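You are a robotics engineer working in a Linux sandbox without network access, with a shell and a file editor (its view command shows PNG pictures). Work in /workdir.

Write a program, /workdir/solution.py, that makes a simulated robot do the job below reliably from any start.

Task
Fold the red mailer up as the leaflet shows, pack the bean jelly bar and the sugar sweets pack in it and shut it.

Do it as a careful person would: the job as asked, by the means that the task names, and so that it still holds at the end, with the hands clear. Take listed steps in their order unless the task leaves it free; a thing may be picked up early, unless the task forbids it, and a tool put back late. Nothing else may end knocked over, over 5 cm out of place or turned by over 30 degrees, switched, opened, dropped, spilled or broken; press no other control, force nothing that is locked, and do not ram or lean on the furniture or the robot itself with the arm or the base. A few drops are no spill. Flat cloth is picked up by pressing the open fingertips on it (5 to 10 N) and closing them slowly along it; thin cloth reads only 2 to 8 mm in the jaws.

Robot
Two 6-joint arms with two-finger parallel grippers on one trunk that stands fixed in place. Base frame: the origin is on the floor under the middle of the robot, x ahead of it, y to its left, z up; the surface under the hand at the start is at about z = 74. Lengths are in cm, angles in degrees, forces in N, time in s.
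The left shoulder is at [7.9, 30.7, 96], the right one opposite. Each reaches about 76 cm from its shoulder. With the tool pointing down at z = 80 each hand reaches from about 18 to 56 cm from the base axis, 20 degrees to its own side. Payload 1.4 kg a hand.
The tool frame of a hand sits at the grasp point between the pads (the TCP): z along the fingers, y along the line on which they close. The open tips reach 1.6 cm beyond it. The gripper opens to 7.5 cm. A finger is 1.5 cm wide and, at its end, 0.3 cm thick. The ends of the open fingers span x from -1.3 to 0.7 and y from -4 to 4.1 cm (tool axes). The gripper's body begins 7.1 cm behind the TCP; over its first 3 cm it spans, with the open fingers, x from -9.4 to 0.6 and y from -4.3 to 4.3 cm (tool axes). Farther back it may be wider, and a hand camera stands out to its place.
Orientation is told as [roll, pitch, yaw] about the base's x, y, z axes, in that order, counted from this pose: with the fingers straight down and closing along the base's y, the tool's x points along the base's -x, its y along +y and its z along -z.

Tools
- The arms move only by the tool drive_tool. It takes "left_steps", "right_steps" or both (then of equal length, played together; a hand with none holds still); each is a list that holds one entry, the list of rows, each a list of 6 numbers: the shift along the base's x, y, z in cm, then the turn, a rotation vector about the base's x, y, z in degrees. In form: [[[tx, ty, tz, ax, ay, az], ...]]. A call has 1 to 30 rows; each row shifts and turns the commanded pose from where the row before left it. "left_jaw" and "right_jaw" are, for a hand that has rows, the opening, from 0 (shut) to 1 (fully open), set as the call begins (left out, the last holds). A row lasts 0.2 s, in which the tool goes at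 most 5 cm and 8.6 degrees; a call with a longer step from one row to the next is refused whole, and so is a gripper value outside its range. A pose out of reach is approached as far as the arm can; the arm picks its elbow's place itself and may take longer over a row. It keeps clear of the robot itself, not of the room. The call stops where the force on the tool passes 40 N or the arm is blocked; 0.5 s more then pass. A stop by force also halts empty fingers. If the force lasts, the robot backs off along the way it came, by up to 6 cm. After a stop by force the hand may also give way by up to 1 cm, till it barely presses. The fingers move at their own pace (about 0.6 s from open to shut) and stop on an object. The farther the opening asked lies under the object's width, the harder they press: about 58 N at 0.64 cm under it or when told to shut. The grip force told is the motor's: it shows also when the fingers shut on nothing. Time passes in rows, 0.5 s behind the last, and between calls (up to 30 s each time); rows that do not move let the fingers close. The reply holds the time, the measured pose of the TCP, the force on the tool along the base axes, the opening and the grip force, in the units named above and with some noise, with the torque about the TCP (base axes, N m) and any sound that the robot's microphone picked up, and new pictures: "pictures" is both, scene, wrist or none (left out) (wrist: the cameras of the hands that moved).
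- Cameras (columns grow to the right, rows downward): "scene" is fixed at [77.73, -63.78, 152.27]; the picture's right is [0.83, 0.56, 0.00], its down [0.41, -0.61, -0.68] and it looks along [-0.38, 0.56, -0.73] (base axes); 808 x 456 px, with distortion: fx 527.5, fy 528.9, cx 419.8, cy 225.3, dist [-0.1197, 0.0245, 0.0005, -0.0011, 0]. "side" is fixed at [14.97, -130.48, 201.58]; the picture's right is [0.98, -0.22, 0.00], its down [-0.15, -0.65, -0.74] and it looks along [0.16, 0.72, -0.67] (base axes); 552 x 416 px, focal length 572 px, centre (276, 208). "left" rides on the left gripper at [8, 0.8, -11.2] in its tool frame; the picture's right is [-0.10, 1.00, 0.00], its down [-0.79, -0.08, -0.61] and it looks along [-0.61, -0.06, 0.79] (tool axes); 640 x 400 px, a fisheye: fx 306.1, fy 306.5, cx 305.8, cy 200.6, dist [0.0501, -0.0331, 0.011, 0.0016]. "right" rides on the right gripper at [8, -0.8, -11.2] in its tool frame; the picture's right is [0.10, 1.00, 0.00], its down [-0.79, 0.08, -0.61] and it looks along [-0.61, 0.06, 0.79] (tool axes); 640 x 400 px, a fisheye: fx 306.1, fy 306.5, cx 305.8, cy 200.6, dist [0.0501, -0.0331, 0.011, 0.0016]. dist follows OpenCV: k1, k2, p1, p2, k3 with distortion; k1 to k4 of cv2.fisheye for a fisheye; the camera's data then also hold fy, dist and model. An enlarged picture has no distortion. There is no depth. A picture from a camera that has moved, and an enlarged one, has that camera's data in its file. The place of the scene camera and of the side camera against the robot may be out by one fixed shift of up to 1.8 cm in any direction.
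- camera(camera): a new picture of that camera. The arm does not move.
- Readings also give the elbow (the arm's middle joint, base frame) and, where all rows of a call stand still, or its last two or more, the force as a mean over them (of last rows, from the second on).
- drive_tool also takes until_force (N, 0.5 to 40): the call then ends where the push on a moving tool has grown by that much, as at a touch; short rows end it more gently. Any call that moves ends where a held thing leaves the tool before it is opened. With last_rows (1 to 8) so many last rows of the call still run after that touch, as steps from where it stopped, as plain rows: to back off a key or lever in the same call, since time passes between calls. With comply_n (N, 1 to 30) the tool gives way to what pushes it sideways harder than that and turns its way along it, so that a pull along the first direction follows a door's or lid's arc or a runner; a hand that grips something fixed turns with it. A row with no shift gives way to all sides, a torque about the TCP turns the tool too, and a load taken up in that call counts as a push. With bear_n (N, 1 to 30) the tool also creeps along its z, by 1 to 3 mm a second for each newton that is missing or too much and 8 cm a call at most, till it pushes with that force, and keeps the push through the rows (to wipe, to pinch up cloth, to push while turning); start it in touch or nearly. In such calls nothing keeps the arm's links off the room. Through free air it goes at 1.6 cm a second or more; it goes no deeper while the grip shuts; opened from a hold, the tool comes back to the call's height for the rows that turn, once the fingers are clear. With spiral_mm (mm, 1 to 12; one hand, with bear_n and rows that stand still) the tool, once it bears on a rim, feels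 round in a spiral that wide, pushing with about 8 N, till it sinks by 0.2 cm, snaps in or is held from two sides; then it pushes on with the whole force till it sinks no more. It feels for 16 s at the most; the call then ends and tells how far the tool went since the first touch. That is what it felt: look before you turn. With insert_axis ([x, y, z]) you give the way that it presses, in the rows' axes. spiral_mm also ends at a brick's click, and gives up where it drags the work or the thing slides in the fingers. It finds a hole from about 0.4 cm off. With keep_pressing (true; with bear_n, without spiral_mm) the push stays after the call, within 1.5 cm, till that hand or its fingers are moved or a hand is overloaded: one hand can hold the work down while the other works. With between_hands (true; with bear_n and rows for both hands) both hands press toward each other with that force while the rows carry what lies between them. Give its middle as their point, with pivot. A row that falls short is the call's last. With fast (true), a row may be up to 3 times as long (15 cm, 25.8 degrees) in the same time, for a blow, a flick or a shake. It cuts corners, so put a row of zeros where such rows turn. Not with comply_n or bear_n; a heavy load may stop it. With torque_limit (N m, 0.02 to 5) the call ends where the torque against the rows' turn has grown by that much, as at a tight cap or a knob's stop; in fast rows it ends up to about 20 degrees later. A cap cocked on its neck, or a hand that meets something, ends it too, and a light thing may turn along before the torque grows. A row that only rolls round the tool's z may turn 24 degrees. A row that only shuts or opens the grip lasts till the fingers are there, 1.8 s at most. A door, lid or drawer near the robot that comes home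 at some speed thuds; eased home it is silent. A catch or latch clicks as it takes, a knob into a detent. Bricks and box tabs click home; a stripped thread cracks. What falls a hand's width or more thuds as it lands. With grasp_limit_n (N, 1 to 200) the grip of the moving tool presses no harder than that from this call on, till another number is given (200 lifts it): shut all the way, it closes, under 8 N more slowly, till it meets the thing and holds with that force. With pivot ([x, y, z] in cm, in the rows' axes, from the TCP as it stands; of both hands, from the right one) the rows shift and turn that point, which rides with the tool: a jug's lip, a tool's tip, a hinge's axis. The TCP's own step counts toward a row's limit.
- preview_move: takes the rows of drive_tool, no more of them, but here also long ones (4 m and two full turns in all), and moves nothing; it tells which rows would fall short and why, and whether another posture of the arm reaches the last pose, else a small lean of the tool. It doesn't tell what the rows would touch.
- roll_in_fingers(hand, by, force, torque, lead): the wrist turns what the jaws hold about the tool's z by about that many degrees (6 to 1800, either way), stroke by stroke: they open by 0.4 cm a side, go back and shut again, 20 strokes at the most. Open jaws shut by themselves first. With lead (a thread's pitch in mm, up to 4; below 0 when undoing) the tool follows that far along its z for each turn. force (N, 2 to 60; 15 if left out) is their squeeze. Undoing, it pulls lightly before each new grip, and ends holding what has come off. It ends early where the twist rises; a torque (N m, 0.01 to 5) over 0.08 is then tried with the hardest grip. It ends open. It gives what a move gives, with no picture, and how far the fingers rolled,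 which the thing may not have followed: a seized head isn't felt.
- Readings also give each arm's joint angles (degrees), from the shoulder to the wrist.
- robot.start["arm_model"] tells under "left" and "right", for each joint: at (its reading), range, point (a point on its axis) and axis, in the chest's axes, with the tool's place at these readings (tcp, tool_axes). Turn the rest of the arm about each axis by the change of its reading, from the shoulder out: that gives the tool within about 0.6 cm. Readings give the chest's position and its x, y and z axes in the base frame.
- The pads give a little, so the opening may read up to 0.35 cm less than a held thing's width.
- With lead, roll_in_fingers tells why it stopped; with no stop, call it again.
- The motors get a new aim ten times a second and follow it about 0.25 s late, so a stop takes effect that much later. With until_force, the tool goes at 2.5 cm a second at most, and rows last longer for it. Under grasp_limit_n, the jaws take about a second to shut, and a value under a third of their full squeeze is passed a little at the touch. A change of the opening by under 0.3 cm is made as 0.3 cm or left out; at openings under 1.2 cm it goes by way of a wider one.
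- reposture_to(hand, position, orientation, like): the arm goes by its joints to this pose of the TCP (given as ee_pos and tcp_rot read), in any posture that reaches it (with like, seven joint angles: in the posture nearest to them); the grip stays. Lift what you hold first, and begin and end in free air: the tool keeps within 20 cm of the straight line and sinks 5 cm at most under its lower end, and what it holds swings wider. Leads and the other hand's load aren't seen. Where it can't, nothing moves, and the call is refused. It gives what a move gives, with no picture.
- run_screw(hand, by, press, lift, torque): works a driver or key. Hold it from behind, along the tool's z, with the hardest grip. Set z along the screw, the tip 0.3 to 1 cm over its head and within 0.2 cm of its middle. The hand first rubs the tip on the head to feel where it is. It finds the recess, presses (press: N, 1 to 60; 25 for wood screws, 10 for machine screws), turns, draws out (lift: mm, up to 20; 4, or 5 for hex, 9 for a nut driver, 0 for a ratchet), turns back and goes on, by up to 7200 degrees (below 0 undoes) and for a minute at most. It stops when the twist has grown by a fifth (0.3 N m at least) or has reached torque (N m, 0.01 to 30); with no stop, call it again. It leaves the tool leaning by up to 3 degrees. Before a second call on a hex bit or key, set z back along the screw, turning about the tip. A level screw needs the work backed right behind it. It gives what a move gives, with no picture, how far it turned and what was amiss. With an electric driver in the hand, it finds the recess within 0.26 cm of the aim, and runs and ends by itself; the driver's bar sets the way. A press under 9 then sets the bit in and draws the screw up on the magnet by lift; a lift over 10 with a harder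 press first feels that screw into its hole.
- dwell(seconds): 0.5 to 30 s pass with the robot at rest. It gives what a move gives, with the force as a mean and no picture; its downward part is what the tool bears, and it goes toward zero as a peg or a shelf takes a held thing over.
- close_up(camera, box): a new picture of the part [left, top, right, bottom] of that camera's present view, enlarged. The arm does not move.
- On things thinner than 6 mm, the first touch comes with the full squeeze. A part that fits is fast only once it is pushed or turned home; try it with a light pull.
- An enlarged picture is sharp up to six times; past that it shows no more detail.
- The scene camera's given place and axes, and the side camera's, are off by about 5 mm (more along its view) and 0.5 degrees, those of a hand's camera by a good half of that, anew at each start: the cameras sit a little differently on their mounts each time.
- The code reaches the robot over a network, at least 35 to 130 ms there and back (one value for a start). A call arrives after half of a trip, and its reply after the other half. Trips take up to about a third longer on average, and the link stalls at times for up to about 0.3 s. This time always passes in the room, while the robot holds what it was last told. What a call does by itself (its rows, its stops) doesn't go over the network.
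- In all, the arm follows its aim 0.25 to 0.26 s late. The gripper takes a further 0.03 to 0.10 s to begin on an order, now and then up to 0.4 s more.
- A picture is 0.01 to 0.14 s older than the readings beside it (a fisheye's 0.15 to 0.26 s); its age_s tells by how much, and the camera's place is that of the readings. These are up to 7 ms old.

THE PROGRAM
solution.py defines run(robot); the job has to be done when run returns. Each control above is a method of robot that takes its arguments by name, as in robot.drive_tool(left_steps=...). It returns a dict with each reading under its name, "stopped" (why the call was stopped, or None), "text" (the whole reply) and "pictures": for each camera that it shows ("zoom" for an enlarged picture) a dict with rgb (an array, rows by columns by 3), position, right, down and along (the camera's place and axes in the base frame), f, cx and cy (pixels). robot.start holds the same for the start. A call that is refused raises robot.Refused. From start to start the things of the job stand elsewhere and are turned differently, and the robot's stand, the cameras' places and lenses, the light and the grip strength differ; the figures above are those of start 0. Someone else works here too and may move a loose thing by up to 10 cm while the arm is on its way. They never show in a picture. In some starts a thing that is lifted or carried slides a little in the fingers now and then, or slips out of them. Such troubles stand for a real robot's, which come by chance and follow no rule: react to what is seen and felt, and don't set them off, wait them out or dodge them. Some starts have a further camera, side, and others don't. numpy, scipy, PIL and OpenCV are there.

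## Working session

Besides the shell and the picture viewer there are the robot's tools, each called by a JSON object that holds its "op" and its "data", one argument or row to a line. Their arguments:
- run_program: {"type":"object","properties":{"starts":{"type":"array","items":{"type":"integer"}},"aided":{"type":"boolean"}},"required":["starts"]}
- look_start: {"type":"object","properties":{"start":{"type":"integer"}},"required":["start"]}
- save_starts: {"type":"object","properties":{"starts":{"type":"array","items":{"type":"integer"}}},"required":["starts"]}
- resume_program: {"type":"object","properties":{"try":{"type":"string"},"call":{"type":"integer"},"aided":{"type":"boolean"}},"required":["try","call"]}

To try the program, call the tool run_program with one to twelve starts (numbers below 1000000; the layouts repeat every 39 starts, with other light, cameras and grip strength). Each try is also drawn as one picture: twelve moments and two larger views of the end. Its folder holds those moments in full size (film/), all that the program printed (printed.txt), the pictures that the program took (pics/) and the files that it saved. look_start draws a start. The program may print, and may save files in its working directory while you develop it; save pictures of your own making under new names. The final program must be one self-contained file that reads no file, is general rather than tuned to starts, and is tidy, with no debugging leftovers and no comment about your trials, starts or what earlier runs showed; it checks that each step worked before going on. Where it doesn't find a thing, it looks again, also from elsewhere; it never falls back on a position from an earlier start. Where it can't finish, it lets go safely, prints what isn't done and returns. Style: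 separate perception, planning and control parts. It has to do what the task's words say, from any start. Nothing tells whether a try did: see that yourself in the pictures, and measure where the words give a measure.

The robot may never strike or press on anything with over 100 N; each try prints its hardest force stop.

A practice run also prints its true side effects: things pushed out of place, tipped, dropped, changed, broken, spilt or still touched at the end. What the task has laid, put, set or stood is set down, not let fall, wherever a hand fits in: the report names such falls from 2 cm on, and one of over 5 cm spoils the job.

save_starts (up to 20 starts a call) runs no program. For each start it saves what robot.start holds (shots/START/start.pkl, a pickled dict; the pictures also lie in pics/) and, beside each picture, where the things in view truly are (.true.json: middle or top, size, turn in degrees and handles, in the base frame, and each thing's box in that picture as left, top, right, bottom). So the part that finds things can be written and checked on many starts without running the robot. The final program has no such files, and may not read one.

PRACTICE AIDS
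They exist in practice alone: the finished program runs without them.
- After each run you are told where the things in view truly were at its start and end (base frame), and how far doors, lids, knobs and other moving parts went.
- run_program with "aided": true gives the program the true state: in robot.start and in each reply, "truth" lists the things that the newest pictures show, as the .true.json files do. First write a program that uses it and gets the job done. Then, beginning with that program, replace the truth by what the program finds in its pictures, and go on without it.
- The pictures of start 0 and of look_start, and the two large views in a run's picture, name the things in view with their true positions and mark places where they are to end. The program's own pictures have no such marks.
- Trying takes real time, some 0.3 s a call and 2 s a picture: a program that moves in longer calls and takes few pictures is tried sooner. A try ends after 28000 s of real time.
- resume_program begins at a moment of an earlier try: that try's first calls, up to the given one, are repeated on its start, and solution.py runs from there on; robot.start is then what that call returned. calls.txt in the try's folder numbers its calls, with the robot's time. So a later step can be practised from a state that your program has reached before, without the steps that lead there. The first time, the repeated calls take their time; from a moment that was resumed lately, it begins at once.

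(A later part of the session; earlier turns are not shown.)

```bash
cd /workdir; for r in 036 037 038 048 058 061 062; do echo "=== $r"; cut -c1-190 runs/${r}_start0/log.txt | grep -v '^     \[' | sed 's/, 74.0,/,/' | head -48; done
```

```text
=== 036
[64] dragged: [34.2, -10.5, 30.7, 0.0] 
[72] held: [34.2, -10.5, 30.8, 0.0] 
[78] free: [34.3, -10.5, 75.0, 30.9, 7.8] back=7.6
[83] 120: [42.9, -5.4, 80.0, 30.9, 121.0] front=2.7 back=120.7
[88] deep: [45.7, -3.6, 79.0, 30.9, 160.1] back=137.8 lid=22.0 back_earR=-3.7
[92] deep: [45.8, -3.6, 79.0, 31.0, 161.2] 
[99] free (unseen ['back']): [39.1, -7.7, 80.7, 31.2, 80.4] back=90 back_earR=0.0
SAVED up call 100
floor 80.39 [34.46, -10.54, 31.21, 0.0]
[108] deep: [35.5, -1.0, -58.4, 0.0] front=147.0 back=43.0 lid=7.8 front_earR=-20.8 front_earL=-20.8
[111] deep: [35.5, -0.9, -59.0, 0.0] front=152.0 back=35.4 front_earR=-43.9 front_earL=-43.9
[119] walls (unseen ['front', 'back']): [38.8, -0.6, 73.9, -0.8, 1.9] front=85 front_earR=-23.2 front_earL=-23.2
SAVED walls call 120
[126] before: [38.7, -0.6, -0.9, 0.0] front=89.3 back=47.6
[144] front_earL at 158: [38.7, -0.6, -0.9, 0.0] front=80.5 front_earL=155.1
[147] front_earL free: [38.7, -0.6, -0.9, 0.0] front_earL=81.9
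[148] before: [38.7, -0.6, -0.9, 0.0] 
[164] back_earL at 158: [39.2, -0.9, -3.4, 0.0] back=87.3 back_earL=8.1 wingL=9.0
[167] back_earL free: [38.8, -0.8, -1.3, 0.0] back=65.6 wingL=1.4
[176] before: [38.8, -0.8, -1.3, 0.0] lid=2.8
[193] front_earR at 158: [38.8, -0.8, -1.2, 0.0] front=79.1 front_earR=163.9
[196] front_earR free: [38.8, -0.8, -1.2, 0.0] front_earR=87.6
[197] before: [38.8, -0.8, -1.2, 0.0] 
[213] back_earR at 158: [38.8, -0.8, -1.2, 0.0] back=53.3 back_earR=152.8
[216] back_earR free: [38.8, -0.8, -1.2, 0.0] back_earR=81.1
SAVED ears call 217
gap 0.24
[224] drawn: [38.8, -0.8, -1.2, 0.0] front=91.9 front_earR=90.0
[228] free: [38.8, -0.8, -1.3, 0.0] front=87.6 front_earR=87.6
[234] lifted: [38.8, -0.8, -1.3, 0.0] outerR=9.5 rimR=33.1 innerR=14.6
[236] free: [38.8, -0.8, -1.3, 0.0] outerR=0.0 rimR=12.5 innerR=0.5
[239] scooped: [38.8, -0.8, -1.3, 0.0] outerR=73.9 rimR=24.2 innerR=7.2
[241] free: [38.8, -0.8, -1.3, 0.0] outerR=34.5 rimR=13.5 innerR=1.4
SAVED side call 245
gap 0.0
[253] drawn: [38.7, -2.3, 3.0, 0.0] back=54.7 back_earL=3.8
SAVED upright call 254
[260] roll (75, 48): [38.7, -2.3, 3.2, 0.0] front_earR=89.2 back_earR=87.8 outerR=85.6 rimR=18.6 innerR=3.5
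[262] roll (73, 76): [38.7, -2.3, 3.2, 0.0] back_earR=96.2 outerR=90.4 rimR=29.1 innerR=8.6
[264] roll (72, 104): [38.7, -2.3, 3.3, 0.0] front_earR=101.6 back_earR=107.9 rimR=53.6 innerR=12.9
=== 037
floor 80.39 [34.46, -10.54, 31.21, 0.0]
[109] deep: [35.6, -1.0, -57.3, 0.0] front=139.9 back=59.2 lid=7.9 front_earR=-6.7 front_earL=-6.7
[114] deep: [35.6, -0.9, -57.5, 0.0] front=141.7 back=57.2 front_earR=-11.5 front_earL=-11.5
[122] walls (unseen ['front', 'back']): [38.9, -0.6, -0.6, 0.0] front=85 front_earR=-1.0 front_earL=-1.0
SAVED walls call 123
[128] before: [38.9, -0.6, -0.7, 0.0] back=61.0
[144] front_earL at 148: [39.0, -0.6, -0.8, 0.0] front=76.2 front_earL=145.8
[147] front_earL free: [39.0, -0.6, -0.7, 0.0] front_earL=77.0
[148] before: [39.0, -0.6, -0.7, 0.0] 
[154] nudged: [39.0, -0.6, -0.7, 0.0] back=87.5
[156] free: [38.9, -0.6, -0.7, 0.0] back=81.5
[172] back_earL at 148: [39.0, -0.5, -0.7, 0.0] back=70.3 back_earL=143.0
[175] back_earL free: [39.0, -0.5, -0.7, 0.0] back_earL=75.7
[184] before: [39.0, -0.5, -0.7, 0.0] 
[200] front_earR at 148: [39.0, -0.5, -0.6, 0.0] front=73.5 front_earR=154.4
[203] front_earR free: [39.0, -0.5, -0.6, 0.0] front_earR=81.9
[204] before: [39.0, -0.5, -0.6, 0.0] 
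[220] back_earR at 148: [39.0, -0.5, -0.6, 0.0] back=65.9 back_earR=145.8
[223] back_earR free: [39.0, -0.5, -0.6, 0.0] back_earR=77.0
SAVED ears call 224
gap 0.24
[230] drawn: [39.0, -0.6, -0.4, 0.0] front=91.5 front_earR=89.5
[234] free: [39.0, -0.6, -0.3, 0.0] front=84.9 front_earR=82.0
[241] lifted: [39.0, -0.6, -0.3, 0.0] outerR=9.4 rimR=29.6 innerR=14.7
[243] free: [39.0, -0.6, -0.3, 0.0] outerR=0.0 rimR=10.6 innerR=0.5
[246] scooped: [39.0, -0.6, -0.4, 0.0] front=82.7 front_earR=86.7 back_earR=82.3 outerR=74.4 rimR=21.8 innerR=7.4
[248] free: [39.0, -0.6, -0.4, 0.0] front_earR=82.0 back_earR=77.0 outerR=34.8 rimR=11.7 innerR=1.4
SAVED side call 252
gap 0.24
[259] drawn: [39.3, -0.4, 2.0, 0.0] back=91.5 back_earR=87.5 back_earL=87.7
SAVED upright call 260
[266] raised: [39.4, 2.0, 2.2, 0.0] front_earR=86.7 back_earR=89.2 outerR=76.3 rimR=-5.7 innerR=-8.1 back_earL=90.3
[268] roll 40 7.5: [39.0, 3.3, 0.8, 0.0] outerR=74.3 rimR=-4.0 innerR=-5.5 back_earL=93.6
     7.42 [[13.09, -1.22, 6.28], [-14.85, 3.15, -8.67]] [10.36, -1.0, 7.7]
[270] roll 56 5.8: [38.8, 4.1, -1.2, 0.0] wingR=1.8 back_earL=97.7
     5.7 [[11.08, -1.68, 5.78], [-12.66, 2.67, -7.53]] [8.84, -1.0, 7.31]
[272] roll 72 6.2: [38.4, 4.9, -4.1, 0.0] front_earR=85.0 outerR=69.0 rimR=2.6 innerR=-1.1 back_earL=103.5
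     6.13 [[10.63, -2.55, 4.85], [-12.98, 3.64, -11.37]] [8.51, -1.0, 6.23]
[274] roll 88 6.0: [38.2, 5.5, -5.7, 0.0] front_earR=83.5 outerR=62.4 rimR=10.4 innerR=4.6 wingR=3.3 back_earL=106.6
     6.13 [[10.64, -2.57, 4.58], [-14.13, 5.14, -17.55]] [8.36, -1.0, 5.29]
=== 038
[230] lifted: [39.0, -0.5, -0.6, 0.0] front=73.5 back=65.9 lid=8.5 front_earR=81.9 back_earR=77.0 outerR=10.9 rimR=24.2 innerR=14.6 front_earL=76.9 back_earL=75.7
[232] free: [39.0, -0.5, -0.6, 0.0] outerR=0.1 rimR=7.2 innerR=0.1
[239] lifted: [39.0, -0.5, -0.6, 0.0] outerR=9.7 rimR=38.0 innerR=14.0
[241] free: [39.0, -0.5, -0.7, 0.0] outerR=0.0 rimR=15.7 innerR=0.7
[244] scooped: [39.0, -0.5, -0.7, 0.0] back_earR=80.3 outerR=70.4 rimR=29.2 innerR=7.4
[246] free: [39.0, -0.5, -0.7, 0.0] back_earR=77.0 outerR=32.7 rimR=16.5 innerR=1.4
[252] nudged: [39.0, -0.5, -0.8, 0.0] front=92.0 front_earR=88.1 outerR=31.3
[254] free: [39.0, -0.5, -0.8, 0.0] front=84.9 front_earR=82.0
[260] nudged: [39.0, -0.5, -0.8, 0.0] back=86.0 outerR=27.1 wingR=3.6
[262] free: [39.0, -0.5, -0.7, 0.0] back=82.3 wingR=1.3
SAVED upright call 263
[269] raised: [39.0, -0.5, -0.7, 0.0] front=82.6 back=77.3 front_earR=89.4 back_earR=89.3 outerR=88.8 rimR=23.8 innerR=4.4
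[271] roll 40 7.5: [39.0, -0.5, -0.7, 0.0] back_earR=92.6 outerR=90.4 rimR=32.7 innerR=9.0
     7.45 [[10.25, -0.94, 7.96], [-4.42, 1.09, -4.18]] [10.36, -1.0, 7.7]
[273] roll 56 5.8: [39.0, -0.5, -0.7, 0.0] front_earR=101.4 back_earR=96.4 rimR=43.3 innerR=11.9
     5.83 [[8.99, -0.95, 7.37], [-5.2, 1.02, -4.5]] [8.84, -1.0, 7.31]
[275] roll 72 6.2: [39.0, -0.5, -0.7, 0.0] front_earR=105.2 back_earR=99.1 outerR=92.1 rimR=53.5
     6.13 [[8.59, -0.93, 6.7], [-6.93, 1.85, -8.13]] [8.51, -1.0, 6.23]
[277] roll 88 6.0: [39.0, -0.5, -0.7, 0.0] front_earR=110.6 back_earR=102.1 rimR=62.7 innerR=19.0
     5.86 [[8.43, -0.84, 5.87], [-7.24, 2.54, -10.43]] [8.36, -1.0, 5.29]
[279] roll 104 5.5: [39.0, -0.5, -0.7, 0.0] front_earR=106.1 back_earR=100.0 rimR=55.2 innerR=44.4
     5.48 [[8.41, -0.72, 5.18], [-6.81, 3.3, -13.3]] [8.41, -1.0, 4.43]
[281] roll 120 4.7: [39.0, -0.5, -0.7, 0.0] back=78.7 front_earR=93.6 back_earR=94.3 rimR=46.9 innerR=77.2
     4.54 [[8.65, -0.63, 4.27], [-2.99, 1.06, -6.35]] [8.62, -1.0, 3.87]
[283] roll 135 3.9: [39.0, -0.5, -0.7, 0.0] rimR=43.7 innerR=92.9
     3.94 [[8.87, -0.62, 3.87], [-1.78, 0.23, -2.69]] [8.96, -1.0, 3.44]
[285] roll 150 3.1: [39.0, -0.5, -0.7, 0.0] front_earR=90.3 back_earR=91.7 outerR=90.3 rimR=42.0 innerR=103.9
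     3.19 [[9.39, -0.5, 3.62], [-2.39, 1.94, -7.77]] [9.4, -1.0, 2.74]
[287] roll 165 2.0: [39.0, -0.5, -0.7, 0.0] back=80.2 back_earR=90.0 innerR=109.6
     2.67 [[9.71, -0.44, 3.53], [-2.3, 2.68, -9.58]] [9.92, -1.0, 2.29]
[289] roll 182 0.8: [39.0, -0.5, -0.7, 0.0] rimR=46.8 innerR=114.5
     2.02 [[10.08, -0.39, 3.4], [-1.32, 1.31, -5.52]] [10.55, -1.0, 2.12]
[291] hard: [39.0, -0.5, -0.7, 0.0] back=82.1 rimR=55.5 innerR=123.4
     0.81
SAVED squeezedR call 292
[299] free (unseen ['rimR', 'innerR']): [39.0, -0.5, -0.7, 0.0] front_earR=82.0 back_earR=81.2 outerR=51.7
=== 048
[269] over ears: [39.0, -0.5, -0.6, 0.0] front=84.9 back=82.1 lid=9.4 front_earR=82.0 back_earR=77.0 outerR=27.1 rimR=16.4 front_earL=76.9 back_earL=75.7
touch [[-10.68, 1.06, 0.21], [0.63, 2.0, -6.47]]
up 0.58 [[-10.76, 0.85, 0.76], [-0.1, -0.53, 0.93]]
[275] gripped: [39.5, -0.7, 2.5, 0.0] front_earL=85.8 back_earL=86.9
   0.24 [[-10.68, 0.81, 0.77], [-0.32, -0.81, 1.38]]
[277] clamped: [40.0, -0.9, 2.3, 0.0] back=86.5
   0.24 [[-10.65, 0.54, -0.24], [-0.15, 0.67, -21.07]]
SAVED clamped call 278
[284] raised: [39.9, -0.9, 2.2, 0.0] front_earR=88.9 back_earR=89.1 outerR=86.1 rimR=23.2 innerR=4.0
     7.42 [[9.58, -2.42, 11.21], [-2.7, 0.76, -1.56]] [9.57, -2.5, 11.04] 0
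[286] slid: [39.9, -0.9, 2.2, 0.0] 
     7.42 [[10.27, -2.28, 9.13], [-2.33, 0.52, -2.79]] [10.31, -2.5, 8.92] 0
SAVED slidR call 287
[289] roll 45 12 7.5 e=0.0 dx=0.00: [39.9, -0.9, 2.2, 0.0] outerR=90.4 rimR=44.4 innerR=9.4
     7.42 [[9.18, -2.62, 7.98], [-3.04, 0.38, -6.33]] [8.74, -2.5, 8.1] 0
[291] roll 65 14 7.5 e=-0.3 dx=0.27: [39.9, -0.9, 2.2, 0.0] rimR=66.6 innerR=12.2
     7.42 [[8.87, -2.63, 7.2], [-2.26, 0.51, -8.04]] [8.54, -2.5, 7.22] 0
  [292] the right forearm leant on something, up to 5 N
[293] roll 85 15 5.5 e=-0.4 dx=0.46: [39.9, -0.9, 2.3, 0.0] rimR=93.9 innerR=8.1
     5.48 [[8.93, -2.56, 6.4], [-1.65, 0.53, -10.11]] [8.63, -2.5, 6.26] 0
  [294] the right forearm leant on something, up to 10 N
[295] roll 95 20 3.5 e=0.0 dx=0.64: [40.0, -0.9, 2.6, 0.0] outerR=88.5 rimR=96.2
     3.59 [[8.6, -1.64, 6.26], [-0.99, 0.16, -11.42]] [8.93, -2.5, 5.63] 0
  [296] the right forearm leant on something, up to 9 N
[297] roll 95 40 2.3 e=1.9 dx=0.44: [40.0, -0.9, 2.6, 0.0] front_earR=91.0 outerR=90.4 rimR=98.6 innerR=9.9
     2.35 [[8.71, -1.3, 6.12], [-1.03, 0.15, -11.74]] [9.09, -2.5, 5.04] 0
  [298] the right forearm leant on something, up to 13 N
[299] roll 92 60 1.9 e=5.1 dx=0.44: [40.0, -0.9, 2.7, 0.0] innerR=14.0
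     1.97 [[9.14, -1.09, 6.13], [-1.86, 1.04, -18.56]] [9.54, -2.5, 4.69] 0
  [300] the right forearm leant on something, up to 8 N
[301] roll 90 78 1.3 e=6.0 dx=0.44: [40.0, -0.9, 2.7, 0.0] innerR=31.2
     1.51 [[9.6, -0.92, 6.1], [-1.91, 1.02, -18.41]] [10.06, -2.5, 4.49] 0
  [302] the right forearm leant on something, up to 9 N
[303] roll 90 90 0.9 e=6.0 dx=0.44: [40.0, -0.9, 2.7, 0.0] innerR=58.3
     1.11 [[10.1, -0.89, 6.03], [-1.93, 0.9, -18.02]] [10.47, -2.5, 4.42] 0
SAVED closedR call 304
  [305] the right forearm leant on something, up to 14 N
[306] hard: [40.0, -0.9, 2.7, 0.0] innerR=60.9
     1.08 [[10.12, -0.88, 6.03], [-1.99, 0.93, -18.23]] [10.47, -2.5, 4.42] 0
  [307] the right forearm leant on something, up to 9 N
  [308] the right forearm leant on something, up to 15 N
[309] deeper: [40.0, -0.9, 2.7, 0.0] innerR=49.1
     1.46 [[9.56, -0.6, 5.79], [-3.12, 2.38, -19.68]] [10.03, -3.0, 2.42] 0
  [310] the right forearm leant on something, up to 21 N
[311] hard: [40.0, -0.9, 2.8, 0.0] rimR=94.4 innerR=66.3
     1.16 [[9.69, -0.57, 5.77], [-3.24, 2.18, -19.15]] [10.03, -3.0, 2.42] 0
  [312] the right forearm leant on something, up to 12 N
SAVED squeezedR call 312
=== 058
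[337] held: [40.0, -0.9, 2.3, 0.0] front=87.6 back=87.3 lid=9.4 front_earR=89.6 back_earR=89.6 outerR=89.5 rimR=91.6 innerR=87.7 front_earL=77.0 back_earL=75.8
SAVED held call 338
[345] lifted: [40.4, -1.1, -0.2, 0.0] 
[349] free: [40.4, -1.1, -0.2, 0.0] 
[351] under: [40.4, -1.1, -0.2, 0.0] 
[356] scooped (unseen ['innerL']): [40.5, -1.1, -0.1, 0.0] 
[361] free (unseen ['outerL']): [40.4, -1.1, -0.1, 0.0] outerL=33
SAVED upL call 362
[368] raised: [40.4, -1.1, -0.1, 0.0] outerL=0.0
     7.51 [[-10.67, -0.85, 11.7], [1.47, 1.12, -1.18]] [-11.04, -1.0, 11.37] 1 [0.0, -0.0, 0.0]
=== 061
catch [[-23.73, -0.67, -0.13], [8.33, -0.25, -9.2]]
[346] lifted: [40.0, -0.9, 2.3, 0.0] front=87.7 back=87.6 lid=9.0 front_earR=89.6 back_earR=89.6 outerR=89.6 rimR=91.6 innerR=87.7 front_earL=77.0 back_earL=75.8 outerL=9.8 rimL=14.8 i
[348] curled: [40.0, -0.9, 2.3, 0.0] outerL=0.0 innerL=-1.5
[353] free: [40.0, -0.9, 2.3, 0.0] 
[355] under: [40.0, -0.9, 2.3, 0.0] outerL=6.1 rimL=22.1 innerL=3.7
[357] scooped: [39.9, -0.9, 2.4, 0.0] front_earL=88.1 back_earL=88.1 outerL=76.5
[359] free: [40.0, -0.9, 2.3, 0.0] front_earL=82.0 outerL=34.9 rimL=16.4 innerL=1.4
SAVED upL call 360
[366] raised: [40.9, -1.8, -1.6, 0.0] front_earL=86.6 outerL=61.3 rimL=14.8
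     7.4 [[-13.54, 1.5, 9.33], [18.26, 4.59, -7.52]] [-9.56, -1.0, 11.04] 1 [61.3, 14.8, 2.0]
[368] level: [41.0, -1.8, -1.7, 0.0] front_earL=90.0 back_earL=90.0 outerL=90.4 rimL=74.3 innerL=7.7
     7.48 [[-9.24, -3.02, 6.7], [3.42, 2.66, -9.28]] [-8.47, -2.5, 7.21] 1 [90.4, 74.3, 7.7]
[370] down: [41.0, -1.8, -1.7, 0.0] rimL=99.4
     5.45 [[-9.17, -3.03, 6.0], [2.69, 3.27, -11.33]] [-8.43, -2.55, 6.16] 1 [90.4, 99.4, 7.6]
[372] backed: [40.9, -1.8, -1.8, 0.0] innerL=13.2
     3.54 [[-8.82, -2.78, 5.73], [2.02, 3.21, -11.25]] [-8.6, -2.56, 5.44] 1 [90.1, 99.4, 13.2]
[374] deep 3.5: [40.9, -1.8, -1.8, 0.0] innerL=41.1
     3.27 [[-9.55, -1.82, 3.37], [-0.65, 1.34, -5.99]] [-10.19, -1.98, 3.5] 1 [90.2, 99.3, 41.1]
[376] deep 1.5: [40.9, -1.8, -1.8, 0.0] innerL=53.4
     3.27 [[-9.54, -1.55, 1.74], [-0.47, 1.17, -4.27]] [-10.19, -1.98, 1.5] 1 [90.1, 99.1, 53.4]
[378] deep 0.55: [40.9, -1.8, -1.8, 0.0] innerL=56.8
     3.27 [[-9.53, -1.38, 1.08], [-0.02, 1.95, -4.45]] [-10.19, -1.98, 0.55] 1 [90.1, 99.0, 56.8]
[380] squeeze: [40.9, -1.8, -1.8, 0.0] rimL=72.6 innerL=99.3
     1.81 [[-10.2, -1.34, 1.15], [-0.47, 1.24, -2.36]] [-10.83, -2.03, 0.55] 1 [90.0, 72.6, 99.3]
[382] centred: [40.9, -1.8, -1.8, 0.0] innerL=108.1
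     0.89 [[-10.68, -1.39, 1.12], [0.53, 3.21, -7.92]] [-11.38, -2.06, 0.55] 1 [89.9, 72.1, 108.1]
SAVED closedL call 383
  [386] heard: click, click
[389] seat 16: [41.0, -1.8, -1.8, 0.0] rimL=80.7 innerL=99.6
     0.89 [[-10.87, -1.03, 2.35], [0.44, 2.08, -31.07]] [-10.5, -0.3, 2.5] 2 [89.8, 80.7, 99.6]
[396] seat 20: [41.0, -1.8, -1.7, 0.0] front=89.2 back=89.1 lid=7.0
     0.89 [[-10.85, -0.89, 2.27], [0.35, 1.6, -30.23]] [-10.5, -0.31, 2.5] 2 [89.9, 81.6, 98.8]
=== 062
[386] left alone: [41.3, -1.7, -0.4, 0.0] front=87.7 back=87.7 lid=7.8 front_earR=89.6 back_earR=89.6 outerR=89.6 rimR=91.6 innerR=87.8 front_earL=89.6 back_earL=89.6 outerL=89.9 rimL=
  [390] heard: click, click
[392] seat 16: [41.2, -1.8, -0.7, 0.0] rimL=80.6 innerL=99.7
     0.92 [[-10.76, -1.39, 0.33], [-2.05, -3.56, -17.59]] [-10.51, -0.3, 2.5] 2 [89.7, 80.6, 99.7]
[400] press 14: [41.3, -1.6, -1.6, 0.0] front=89.2 back=89.2 rimL=88.1 innerL=91.2
     0.0 [[-10.58, -0.97, 6.22], [0.54, 2.16, -17.55]] [-10.2, -0.3, 6.55] 2 [90.0, 88.1, 91.2]
[402] off: [41.4, -1.7, -1.8, 0.0] 
     0.0 [[-10.45, -0.36, 7.86], [0.27, 0.42, -1.2]] [-10.39, -0.58, 8.0] 2 [89.6, 88.2, 91.2]
[408] tray: [41.6, -1.6, -2.8, 0.0] 
[409] tray: [41.6, -1.6, -2.8, 0.0] 
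SAVED tray call 410
```

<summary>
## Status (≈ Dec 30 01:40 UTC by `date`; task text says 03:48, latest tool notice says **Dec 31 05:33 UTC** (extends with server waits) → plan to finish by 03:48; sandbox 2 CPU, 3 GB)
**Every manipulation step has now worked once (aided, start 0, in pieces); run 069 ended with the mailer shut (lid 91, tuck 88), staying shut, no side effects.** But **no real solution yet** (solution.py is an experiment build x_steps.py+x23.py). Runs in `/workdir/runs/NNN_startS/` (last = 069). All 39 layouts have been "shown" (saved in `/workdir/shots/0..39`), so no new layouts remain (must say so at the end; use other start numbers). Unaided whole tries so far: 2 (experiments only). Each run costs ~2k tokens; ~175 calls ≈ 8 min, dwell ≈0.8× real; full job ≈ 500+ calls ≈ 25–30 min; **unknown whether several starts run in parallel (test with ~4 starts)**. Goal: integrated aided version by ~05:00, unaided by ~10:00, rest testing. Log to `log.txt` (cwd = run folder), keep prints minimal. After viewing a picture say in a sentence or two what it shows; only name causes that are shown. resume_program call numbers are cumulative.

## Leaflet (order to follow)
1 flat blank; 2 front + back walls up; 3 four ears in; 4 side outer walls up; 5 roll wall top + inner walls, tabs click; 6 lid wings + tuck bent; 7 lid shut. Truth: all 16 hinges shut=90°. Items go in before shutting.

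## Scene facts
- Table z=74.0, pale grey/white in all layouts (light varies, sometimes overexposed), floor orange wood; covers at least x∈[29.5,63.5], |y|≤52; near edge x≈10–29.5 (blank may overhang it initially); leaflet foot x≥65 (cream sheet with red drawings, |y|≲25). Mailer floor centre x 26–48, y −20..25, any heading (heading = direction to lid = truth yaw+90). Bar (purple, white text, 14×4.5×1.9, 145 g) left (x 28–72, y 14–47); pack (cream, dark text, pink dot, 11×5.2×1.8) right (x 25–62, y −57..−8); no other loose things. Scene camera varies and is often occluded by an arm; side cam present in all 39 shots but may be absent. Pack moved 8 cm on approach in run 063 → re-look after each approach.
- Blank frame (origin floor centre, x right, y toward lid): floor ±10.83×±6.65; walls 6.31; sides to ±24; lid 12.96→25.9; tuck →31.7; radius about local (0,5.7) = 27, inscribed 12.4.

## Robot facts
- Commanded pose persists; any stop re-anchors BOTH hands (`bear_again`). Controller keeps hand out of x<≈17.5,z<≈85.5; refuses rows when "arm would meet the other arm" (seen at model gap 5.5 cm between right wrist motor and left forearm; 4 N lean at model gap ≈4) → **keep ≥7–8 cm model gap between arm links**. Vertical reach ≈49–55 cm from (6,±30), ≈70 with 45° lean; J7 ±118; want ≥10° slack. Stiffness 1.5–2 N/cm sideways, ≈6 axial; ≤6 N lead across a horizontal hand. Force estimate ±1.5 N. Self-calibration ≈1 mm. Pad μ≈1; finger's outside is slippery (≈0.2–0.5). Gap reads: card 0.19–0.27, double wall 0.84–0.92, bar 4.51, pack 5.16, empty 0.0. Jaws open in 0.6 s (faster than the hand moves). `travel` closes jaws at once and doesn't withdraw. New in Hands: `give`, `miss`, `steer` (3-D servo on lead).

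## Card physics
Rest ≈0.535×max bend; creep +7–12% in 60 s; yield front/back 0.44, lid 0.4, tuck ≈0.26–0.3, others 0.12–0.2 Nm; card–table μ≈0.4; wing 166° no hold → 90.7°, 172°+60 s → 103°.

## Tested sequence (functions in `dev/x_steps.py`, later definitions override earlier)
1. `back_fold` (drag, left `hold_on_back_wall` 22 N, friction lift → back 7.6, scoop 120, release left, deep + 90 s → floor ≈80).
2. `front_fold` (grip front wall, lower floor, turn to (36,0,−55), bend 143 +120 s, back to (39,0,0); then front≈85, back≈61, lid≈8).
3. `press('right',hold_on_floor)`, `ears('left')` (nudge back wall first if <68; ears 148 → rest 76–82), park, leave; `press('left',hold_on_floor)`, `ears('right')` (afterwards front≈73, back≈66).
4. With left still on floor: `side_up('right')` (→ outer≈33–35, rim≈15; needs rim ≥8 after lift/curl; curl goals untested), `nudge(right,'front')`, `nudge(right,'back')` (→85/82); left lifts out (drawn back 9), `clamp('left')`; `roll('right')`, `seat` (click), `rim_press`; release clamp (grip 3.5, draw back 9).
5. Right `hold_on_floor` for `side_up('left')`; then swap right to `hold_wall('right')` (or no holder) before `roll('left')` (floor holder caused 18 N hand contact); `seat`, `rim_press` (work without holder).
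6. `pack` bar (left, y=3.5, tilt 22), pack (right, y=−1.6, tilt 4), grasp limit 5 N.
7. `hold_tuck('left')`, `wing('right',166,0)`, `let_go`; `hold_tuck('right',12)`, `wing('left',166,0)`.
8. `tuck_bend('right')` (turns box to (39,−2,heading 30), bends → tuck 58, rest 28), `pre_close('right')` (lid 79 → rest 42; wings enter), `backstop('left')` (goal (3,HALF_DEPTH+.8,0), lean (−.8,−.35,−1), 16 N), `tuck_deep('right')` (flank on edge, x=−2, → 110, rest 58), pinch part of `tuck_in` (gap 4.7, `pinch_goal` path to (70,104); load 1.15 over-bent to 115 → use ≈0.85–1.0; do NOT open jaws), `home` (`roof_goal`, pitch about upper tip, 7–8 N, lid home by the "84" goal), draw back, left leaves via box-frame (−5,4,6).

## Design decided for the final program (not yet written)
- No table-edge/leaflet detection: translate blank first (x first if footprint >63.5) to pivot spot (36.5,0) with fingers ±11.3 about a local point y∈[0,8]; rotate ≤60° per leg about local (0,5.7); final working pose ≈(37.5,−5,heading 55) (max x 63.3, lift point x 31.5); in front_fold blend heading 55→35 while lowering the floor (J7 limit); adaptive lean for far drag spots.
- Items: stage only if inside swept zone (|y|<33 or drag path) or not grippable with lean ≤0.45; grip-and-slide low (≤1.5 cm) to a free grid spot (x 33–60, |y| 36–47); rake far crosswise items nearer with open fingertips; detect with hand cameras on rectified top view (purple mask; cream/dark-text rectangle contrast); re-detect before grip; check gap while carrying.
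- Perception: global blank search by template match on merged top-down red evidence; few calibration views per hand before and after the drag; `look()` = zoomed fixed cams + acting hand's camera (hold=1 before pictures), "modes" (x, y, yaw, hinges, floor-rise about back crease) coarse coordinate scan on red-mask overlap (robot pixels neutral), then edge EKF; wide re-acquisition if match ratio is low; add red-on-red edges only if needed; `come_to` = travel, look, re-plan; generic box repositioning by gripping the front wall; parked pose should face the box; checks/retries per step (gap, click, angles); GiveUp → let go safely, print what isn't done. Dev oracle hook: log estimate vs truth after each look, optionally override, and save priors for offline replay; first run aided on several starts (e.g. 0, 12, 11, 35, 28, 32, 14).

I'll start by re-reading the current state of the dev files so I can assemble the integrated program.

```bash
cd /workdir; ls -la . dev; wc -l dev/*.py; cat dev/mk.sh
```

```text
.:
total 120
drwxr-xr-x  9 agent agent  4096 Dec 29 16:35 .
drwxr-xr-x 22 root  root   4096 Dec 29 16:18 ..
drwxr-xr-x  2 agent agent  4096 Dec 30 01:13 __pycache__
drwxr-xr-x  2 agent agent  4096 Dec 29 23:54 dev
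drwxr-xr-x  2 agent agent  4096 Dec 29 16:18 pics
drwxr-xr-x 70 agent agent  4096 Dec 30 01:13 runs
drwxr-xr-x 42 agent agent  4096 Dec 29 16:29 shots
-rw-r--r--  1 agent agent 85750 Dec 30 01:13 solution.py
drwxr-xr-x  3 agent agent  4096 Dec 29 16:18 start0
drwxr-xr-x  2 agent agent  4096 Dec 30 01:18 tmp

dev:
total 324
drwxr-xr-x 2 agent agent  4096 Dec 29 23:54 .
drwxr-xr-x 9 agent agent  4096 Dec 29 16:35 ..
-rw-r--r-- 1 agent agent  4873 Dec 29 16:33 a_base.py
-rw-r--r-- 1 agent agent  3677 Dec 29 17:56 b_kin.py
-rw-r--r-- 1 agent agent  3155 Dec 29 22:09 c_model.py
-rw-r--r-- 1 agent agent   858 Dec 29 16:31 cam.py
-rw-r--r-- 1 agent agent  2164 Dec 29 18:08 chk.py
-rw-r--r-- 1 agent agent  4842 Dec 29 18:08 d_shape.py
-rw-r--r-- 1 agent agent  1218 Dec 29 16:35 e1.py
-rw-r--r-- 1 agent agent  2156 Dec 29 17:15 e10.py
-rw-r--r-- 1 agent agent  1111 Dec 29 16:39 e2.py
-rw-r--r-- 1 agent agent  1859 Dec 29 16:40 e3.py
-rw-r--r-- 1 agent agent  1757 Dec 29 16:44 e4.py
-rw-r--r-- 1 agent agent  1552 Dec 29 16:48 e5.py
-rw-r--r-- 1 agent agent   998 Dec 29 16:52 e6.py
-rw-r--r-- 1 agent agent  2140 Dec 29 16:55 e7.py
-rw-r--r-- 1 agent agent  2254 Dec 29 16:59 e8.py
-rw-r--r-- 1 agent agent  1825 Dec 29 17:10 e9.py
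-rw-r--r-- 1 agent agent 12025 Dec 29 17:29 e_track.py
-rw-r--r-- 1 agent agent 16237 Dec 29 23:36 f_plan.py
-rw-r--r-- 1 agent agent  8532 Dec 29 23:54 g_hands.py
-rw-r--r-- 1 agent agent  1260 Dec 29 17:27 lib.py
-rwxr-xr-x 1 agent agent   175 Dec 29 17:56 mk.sh
-rw-r--r-- 1 agent agent   718 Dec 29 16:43 mont.py
-rw-r--r-- 1 agent agent 10512 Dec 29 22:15 t_dev.py
-rw-r--r-- 1 agent agent  3367 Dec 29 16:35 t_flat.py
-rw-r--r-- 1 agent agent  6198 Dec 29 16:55 t_motion.py
-rw-r--r-- 1 agent agent  4587 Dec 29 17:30 x1.py
-rw-r--r-- 1 agent agent  7163 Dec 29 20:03 x10.py
-rw-r--r-- 1 agent agent  7199 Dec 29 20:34 x11.py
-rw-r--r-- 1 agent agent  7438 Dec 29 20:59 x12.py
-rw-r--r-- 1 agent agent  7338 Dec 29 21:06 x13.py
-rw-r--r-- 1 agent agent  7913 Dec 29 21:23 x14.py
-rw-r--r-- 1 agent agent  8639 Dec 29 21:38 x15.py
-rw-r--r-- 1 agent agent  8953 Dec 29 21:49 x16.py
-rw-r--r-- 1 agent agent 11004 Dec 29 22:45 x17.py
-rw-r--r-- 1 agent agent  1316 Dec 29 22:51 x18.py
-rw-r--r-- 1 agent agent   271 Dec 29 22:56 x19.py
-rw-r--r-- 1 agent agent  2681 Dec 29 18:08 x2.py
-rw-r--r-- 1 agent agent   386 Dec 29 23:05 x20.py
-rw-r--r-- 1 agent agent   354 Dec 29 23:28 x21.py
-rw-r--r-- 1 agent agent   280 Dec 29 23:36 x22.py
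-rw-r--r-- 1 agent agent   228 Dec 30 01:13 x23.py
-rw-r--r-- 1 agent agent  2628 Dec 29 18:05 x2b.py
-rw-r--r-- 1 agent agent  1203 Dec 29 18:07 x3.py
-rw-r--r-- 1 agent agent  1879 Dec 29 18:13 x4.py
-rw-r--r-- 1 agent agent  3327 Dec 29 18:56 x5.py
-rw-r--r-- 1 agent agent  1694 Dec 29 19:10 x6.py
-rw-r--r-- 1 agent agent  2272 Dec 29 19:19 x7.py
-rw-r--r-- 1 agent agent  1501 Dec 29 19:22 x8.py
-rw-r--r-- 1 agent agent  3737 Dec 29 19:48 x9.py
-rw-r--r-- 1 agent agent 21669 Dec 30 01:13 x_steps.py
   151 dev/a_base.py
    81 dev/b_kin.py
    67 dev/c_model.py
    22 dev/cam.py
    36 dev/chk.py
   100 dev/d_shape.py
    19 dev/e1.py
    31 dev/e10.py
    22 dev/e2.py
    32 dev/e3.py
    28 dev/e4.py
    26 dev/e5.py
    14 dev/e6.py
    30 dev/e7.py
    32 dev/e8.py
    28 dev/e9.py
   232 dev/e_track.py
   335 dev/f_plan.py
   170 dev/g_hands.py
    22 dev/lib.py
    12 dev/mont.py
   146 dev/t_dev.py
    59 dev/t_flat.py
   110 dev/t_motion.py
    64 dev/x1.py
    95 dev/x10.py
    97 dev/x11.py
   107 dev/x12.py
   106 dev/x13.py
   106 dev/x14.py
   117 dev/x15.py
   116 dev/x16.py
   144 dev/x17.py
    19 dev/x18.py
     6 dev/x19.py
    36 dev/x2.py
     5 dev/x20.py
     5 dev/x21.py
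     3 dev/x22.py
     4 dev/x23.py
    36 dev/x2b.py
    14 dev/x3.py
    20 dev/x4.py
    47 dev/x5.py
    20 dev/x6.py
    32 dev/x7.py
    20 dev/x8.py
    48 dev/x9.py
   254 dev/x_steps.py
  3326 total
#!/bin/bash
cd /workdir/dev; cat a_base.py b_kin.py c_model.py d_shape.py e_track.py f_plan.py g_hands.py t_dev.py "$@" > ../solution.py; python3 -m py_compile ../solution.py
```

```bash
cd /workdir; cat dev/a_base.py dev/b_kin.py dev/c_model.py
```

```text
import numpy as np
import cv2
from scipy.spatial.transform import Rotation

# ----------------------------------------------------------------------------
# Geometry helpers
# ----------------------------------------------------------------------------
EX, EY, EZ = np.eye(3)
TOOL_DOWN = np.diag([-1.0, 1.0, -1.0])
SIDES = ("left", "right")


def vec(*values):
    return np.array(values, float)


def unit(v):
    v = np.asarray(v, float)
    return v / max(np.linalg.norm(v), 1e-12)


def cosd(a):
    return np.cos(np.radians(a))


def sind(a):
    return np.sin(np.radians(a))


def wrap(a):
    return (a + 180.0) % 360.0 - 180.0


def heading(v):
    return float(np.degrees(np.arctan2(v[1], v[0])))


def rotvec(v):
    """Rotation matrix of a rotation vector in degrees."""
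    return cv2.Rodrigues(np.radians(np.asarray(v, float)))[0]


def turn_of(R):
    """Rotation vector in degrees of a rotation matrix."""
    return Rotation.from_matrix(R).as_rotvec(degrees=True)


def frame(R=None, p=None):
    T = np.eye(4)
    if R is not None:
        T[:3, :3] = R
    if p is not None:
        T[:3, 3] = p
    return T


def inverse(T):
    return frame(T[:3, :3].T, -T[:3, :3].T @ T[:3, 3])


def apply(T, points):
    return np.asarray(points, float) @ T[:3, :3].T + T[:3, 3]


def turn_about(point, turn):
    """Rigid motion that turns about an axis through a point."""
    R = rotvec(turn)
    return frame(R, point - R @ point)


def flat_pose(x, y, z, yaw):
    return frame(rotvec(EZ * yaw), (x, y, z))


def tool_axes(along, across):
    """Tool orientation with the fingers along one direction and x as near as can be to another."""
    z = unit(along)
    x = unit(across - z * np.dot(across, z))
    return np.column_stack([x, np.cross(z, x), z])


def blend(A, B, s):
    """The pose a share s of the way from A to B."""
    R = rotvec(turn_of(B[:3, :3] @ A[:3, :3].T) * s) @ A[:3, :3]
    return frame(R, A[:3, 3] + (B[:3, 3] - A[:3, 3]) * s)


def read_pose(reply, side):
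    R = Rotation.from_euler("xyz", reply[side + "_tcp_rot"], degrees=True).as_matrix()
    return frame(R @ TOOL_DOWN, reply[side + "_ee_pos"])


# ----------------------------------------------------------------------------
# Cameras
# ----------------------------------------------------------------------------
class Picture:
    """A picture with its lens and its pose (columns: right, down, along)."""

    def __init__(self, data):
        self.rgb = np.ascontiguousarray(data["rgb"])
        self.height, self.width = self.rgb.shape[:2]
        R = np.column_stack([data["right"], data["down"], data["along"]])
        u, _, vt = np.linalg.svd(R)
        self.pose = frame(u @ vt, data["position"])
        self.focal = vec(data["f"], data.get("fy", data["f"]))
        self.centre = vec(data["cx"], data["cy"])
        self.model = data.get("model")
        self.dist = np.asarray(data.get("dist", np.zeros(5)), float)

    def pixels(self, local):
        """Pixels of points given in the camera's own axes."""
        x, y, z = local[..., 0], local[..., 1], local[..., 2]
        k = self.dist
        if self.model == "fisheye":
            r = np.hypot(x, y) + 1e-9
            t = np.minimum(np.arctan2(r, z), 1.6)
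            t2 = t * t
            s = t * (1 + t2 * (k[0] + t2 * (k[1] + t2 * (k[2] + t2 * k[3])))) / r
            a, b = x * s, y * s
        else:
            z = np.maximum(z, 1e-3)
            a, b = x / z, y / z
            r2 = np.minimum(a * a + b * b, 1.5)
            s = 1 + r2 * (k[0] + r2 * (k[1] + r2 * k[4]))
            a, b = (a * s + 2 * k[2] * a * b + k[3] * (r2 + 2 * a * a),
                    b * s + k[2] * (r2 + 2 * b * b) + 2 * k[3] * a * b)
        return np.stack([a, b], -1) * self.focal + self.centre

    def project(self, points, pose=None):
        return self.pixels(apply(inverse(self.pose if pose is None else pose), points))

    def rays(self, pixels):
        """Unit rays of pixels, in the camera's own axes."""
        q = (np.asarray(pixels, float).reshape(-1, 2) - self.centre) / self.focal
        k = self.dist
        if self.model == "fisheye":
            r = np.linalg.norm(q, axis=1) + 1e-9
            t = r.copy()
            for _ in range(8):
                t2 = t * t
                t = r / (1 + t2 * (k[0] + t2 * (k[1] + t2 * (k[2] + t2 * k[3]))))
            return np.column_stack([q * (np.sin(t) / r)[:, None], np.cos(t)])
        flat = cv2.undistortPoints(q.reshape(-1, 1, 2), np.eye(3), k).reshape(-1, 2)
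        d = np.column_stack([flat, np.ones(len(flat))])
        return d / np.linalg.norm(d, axis=1)[:, None]

    def on_level(self, pixels, z):
        """Where the rays of pixels meet the level plane at height z."""
        d = self.rays(pixels) @ self.pose[:3, :3].T
        eye = self.pose[:3, 3]
        return eye + d * ((z - eye[2]) / np.minimum(d[:, 2], -1e-3))[:, None]


# ----------------------------------------------------------------------------
# The arms: kinematics and shape
# ----------------------------------------------------------------------------
MIRROR = {"left": 1.0, "right": -1.0}
ARM_ROOT = {"left": vec(6.0, 30.0, 96.0), "right": vec(6.0, -30.0, 96.0)}
SHOULDER_OUT, UPPER_ARM, FOREARM, FOREARM_BEND = 2.0, 26.4, 25.22, 13.76
WRIST_LINK, HAND_LENGTH, HAND_CRANK = 7.4, 16.63, 4.4
JOINT_RANGE = np.array([[-148, 173], [-88, 118], [2, 175], [-88, 88], [2, 178], [-118, 118]], float)


def read_joints(reply, side):
    return np.delete(np.array(reply[side + "_joint angles"], float), 2)


def forward(side, q):
    """Tool pose and the points shoulder, elbow, end of forearm and wrist for six joint angles."""
    s = MIRROR[side]
    out = vec(cosd(q[0]), -s * sind(q[0]), 0.0)
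    across = np.cross(EZ, out)

    def leaning(angle):
        return sind(angle) * out + cosd(angle) * EZ

    shoulder = ARM_ROOT[side] + SHOULDER_OUT * out
    elbow = shoulder + UPPER_ARM * leaning(q[1])
    knuckle = elbow + FOREARM * leaning(q[1] + q[2] - FOREARM_BEND)
    pitch = q[1] + q[2] + q[3]
    wrist = knuckle + WRIST_LINK * leaning(pitch)
    z = cosd(q[4] - 90) * leaning(pitch) + s * sind(q[4] - 90) * across
    x = rotvec(-s * q[5] * z) @ leaning(pitch + 90)
    tool = frame(np.column_stack([x, np.cross(z, x), z]), wrist + HAND_LENGTH * z + HAND_CRANK * x)
    return tool, np.array([shoulder, elbow, knuckle, wrist])


def backward(side, tool):
    """Joint angles for a tool pose, and how many degrees they stay inside their ranges (below 0: out of reach)."""
    s = MIRROR[side]
    x, z = tool[:3, 0], tool[:3, 2]
    w = tool[:3, 3] - HAND_LENGTH * z - HAND_CRANK * x - ARM_ROOT[side]
    azimuth = np.arctan2(w[1], w[0])
    out = vec(np.cos(azimuth), np.sin(azimuth), 0.0)
    across = vec(-out[1], out[0], 0.0)
    pitch = np.arctan2(z @ out, z[2]) % (2 * np.pi)
    swing = np.degrees(np.arcsin(np.clip(s * (z @ across), -1, 1)))
    r = np.hypot(w[0], w[1]) - SHOULDER_OUT - WRIST_LINK * np.sin(pitch)
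    h = w[2] - WRIST_LINK * np.cos(pitch)
    span = np.hypot(r, h)
    c = (span ** 2 - UPPER_ARM ** 2 - FOREARM ** 2) / (2 * UPPER_ARM * FOREARM)
    bend = np.arccos(np.clip(c, -1, 1))
    lean = np.arctan2(r, h) - np.arctan2(FOREARM * np.sin(bend), UPPER_ARM + FOREARM * np.cos(bend))
    back = np.cos(pitch) * out - np.sin(pitch) * EZ
    roll = np.degrees(np.arctan2(-s * (x @ np.cross(z, back)), x @ back))
    q2, q3 = np.degrees(lean), np.degrees(bend) + FOREARM_BEND
    q = vec(-s * np.degrees(azimuth), q2, q3, np.degrees(pitch) - q2 - q3, 90 + swing, roll)
    slack = min(np.min(q - JOINT_RANGE[:, 0]), np.min(JOINT_RANGE[:, 1] - q),
                5.0 * (UPPER_ARM + FOREARM - 0.3 - span))
    return q, float(slack)


def jacobian(side, q):
    """Shift (cm) and turn (radians) of the tool for each radian of each joint."""
    tool = forward(side, q)[0]
    columns = []
    for step in np.eye(6) * 0.01:
        moved = forward(side, q + step)[0]
        spin = moved[:3, :3] @ tool[:3, :3].T
        columns.append(np.r_[moved[:3, 3] - tool[:3, 3], spin[2, 1], spin[0, 2], spin[1, 0]])
    return np.array(columns).T / np.radians(0.01)


JOINT_STIFFNESS = vec(80.0, 80.0, 80.0, 10.0, 10.0, 10.0)
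TIP = vec(0.0, 0.0, 1.6)


def joint_lead(side, q, force, point=TIP, moment=(0.0, 0.0, 0.0)):
    """Degrees by which the aim of the soft joints must lead for a point of the tool to give a force and a moment."""
    arm = forward(side, q)[0][:3, :3] @ point
    torque = jacobian(side, q).T @ np.r_[force, np.cross(arm, force) + moment] / 100.0
    return np.degrees(torque / JOINT_STIFFNESS)


# ----------------------------------------------------------------------------
# The mailer. Its frame: origin under the middle of the floor panel, x to its
# right, y to its back (the lid), z up. Outlines are those of the flat blank.
# ----------------------------------------------------------------------------
CARD = 0.25
HALF_WIDTH, HALF_DEPTH, WALL = 10.83, 6.65, 6.31
EAR_X, RIM_X, INNER_X, INNER_END = 10.5, 17.13, 17.81, 24.0
LID_Y, TUCK_Y, TUCK_END, WING_X = 12.96, 25.9, 31.7, 9.7


class Panel:
    def __init__(self, name, parent, point, axis, outline):
        self.name, self.parent = name, parent
        self.point = vec(point[0], point[1], CARD / 2)
        self.axis = vec(axis[0], axis[1], 0.0)
        outline = np.array(outline, float)
        following = np.roll(outline, -1, 0)
        if np.sum(outline[:, 0] * following[:, 1] - outline[:, 1] * following[:, 0]) < 0:
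            outline = outline[::-1]
        self.outline = outline


def build_panels():
    def both(half):
        return half + [(-x, y) for x, y in half[::-1]]

    front = [(EAR_X, -HALF_DEPTH), (EAR_X, -LID_Y), (1.05, -LID_Y), (0.95, -12.4), (0.5, -11.98)]
    tuck = [(9.2, TUCK_Y), (9.2, 29.8), (9.0, 30.55), (8.5, 31.15), (7.85, 31.55), (7.1, TUCK_END)]
    panels = [
        Panel("floor", None, (0, 0), (1, 0), both([(HALF_WIDTH, -HALF_DEPTH), (HALF_WIDTH, HALF_DEPTH)])),
        Panel("front", "floor", (0, -HALF_DEPTH), (-1, 0), both(front)),
        Panel("back", "floor", (0, HALF_DEPTH), (1, 0), both([(EAR_X, HALF_DEPTH), (EAR_X, LID_Y)])),
        Panel("lid", "back", (0, LID_Y), (1, 0), both([(WING_X, LID_Y), (WING_X, TUCK_Y)])),
        Panel("tuck", "lid", (0, TUCK_Y), (1, 0), both(tuck)),
    ]
    ear = [(EAR_X, 6.95), (16.3, 6.95), (16.65, 7.4), (16.65, 11.15), (14.2, 12.5), (EAR_X, 12.75)]
    wing = [(WING_X, 13.15), (11.3, 13.8), (12.45, 14.75), (13.45, 15.95), (14.6, 17.85), (15.05, 18.9),
            (15.05, 23.45), (WING_X, 25.35)]

    def strip(x0, y0, x1, y1):
        return [(x0, -y0), (x1, -y1), (x1, y1), (x0, y0)]

    for s, tag in ((1, "R"), (-1, "L")):
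        for name, parent, hinge, outline in (
                ("front_ear", "front", EAR_X, [(x, -y) for x, y in ear]),
                ("back_ear", "back", EAR_X, ear),
                ("outer", "floor", HALF_WIDTH, strip(HALF_WIDTH, 6.75, RIM_X, 6.75)),
                ("rim", "outer" + tag, RIM_X, strip(RIM_X, 6.35, INNER_X, 6.33)),
                ("inner", "rim" + tag, INNER_X, strip(INNER_X, 6.33, INNER_END, 6.05)),
                ("wing", "lid", WING_X, wing)):
            panels.append(Panel(name + tag, parent, (s * hinge, 0), (0, -s), [(s * x, y) for x, y in outline]))
    return {panel.name: panel for panel in panels}


PANELS = build_panels()
HINGES = [name for name in PANELS if name != "floor"]


def panel_frames(pose, angles):
    """For each panel, the motion that takes its points of the flat blank to where they are now."""
    frames = {"floor": pose}
    for name in HINGES:
        panel = PANELS[name]
        frames[name] = frames[panel.parent] @ turn_about(panel.point, panel.axis * angles.get(name, 0.0))
    return frames
```

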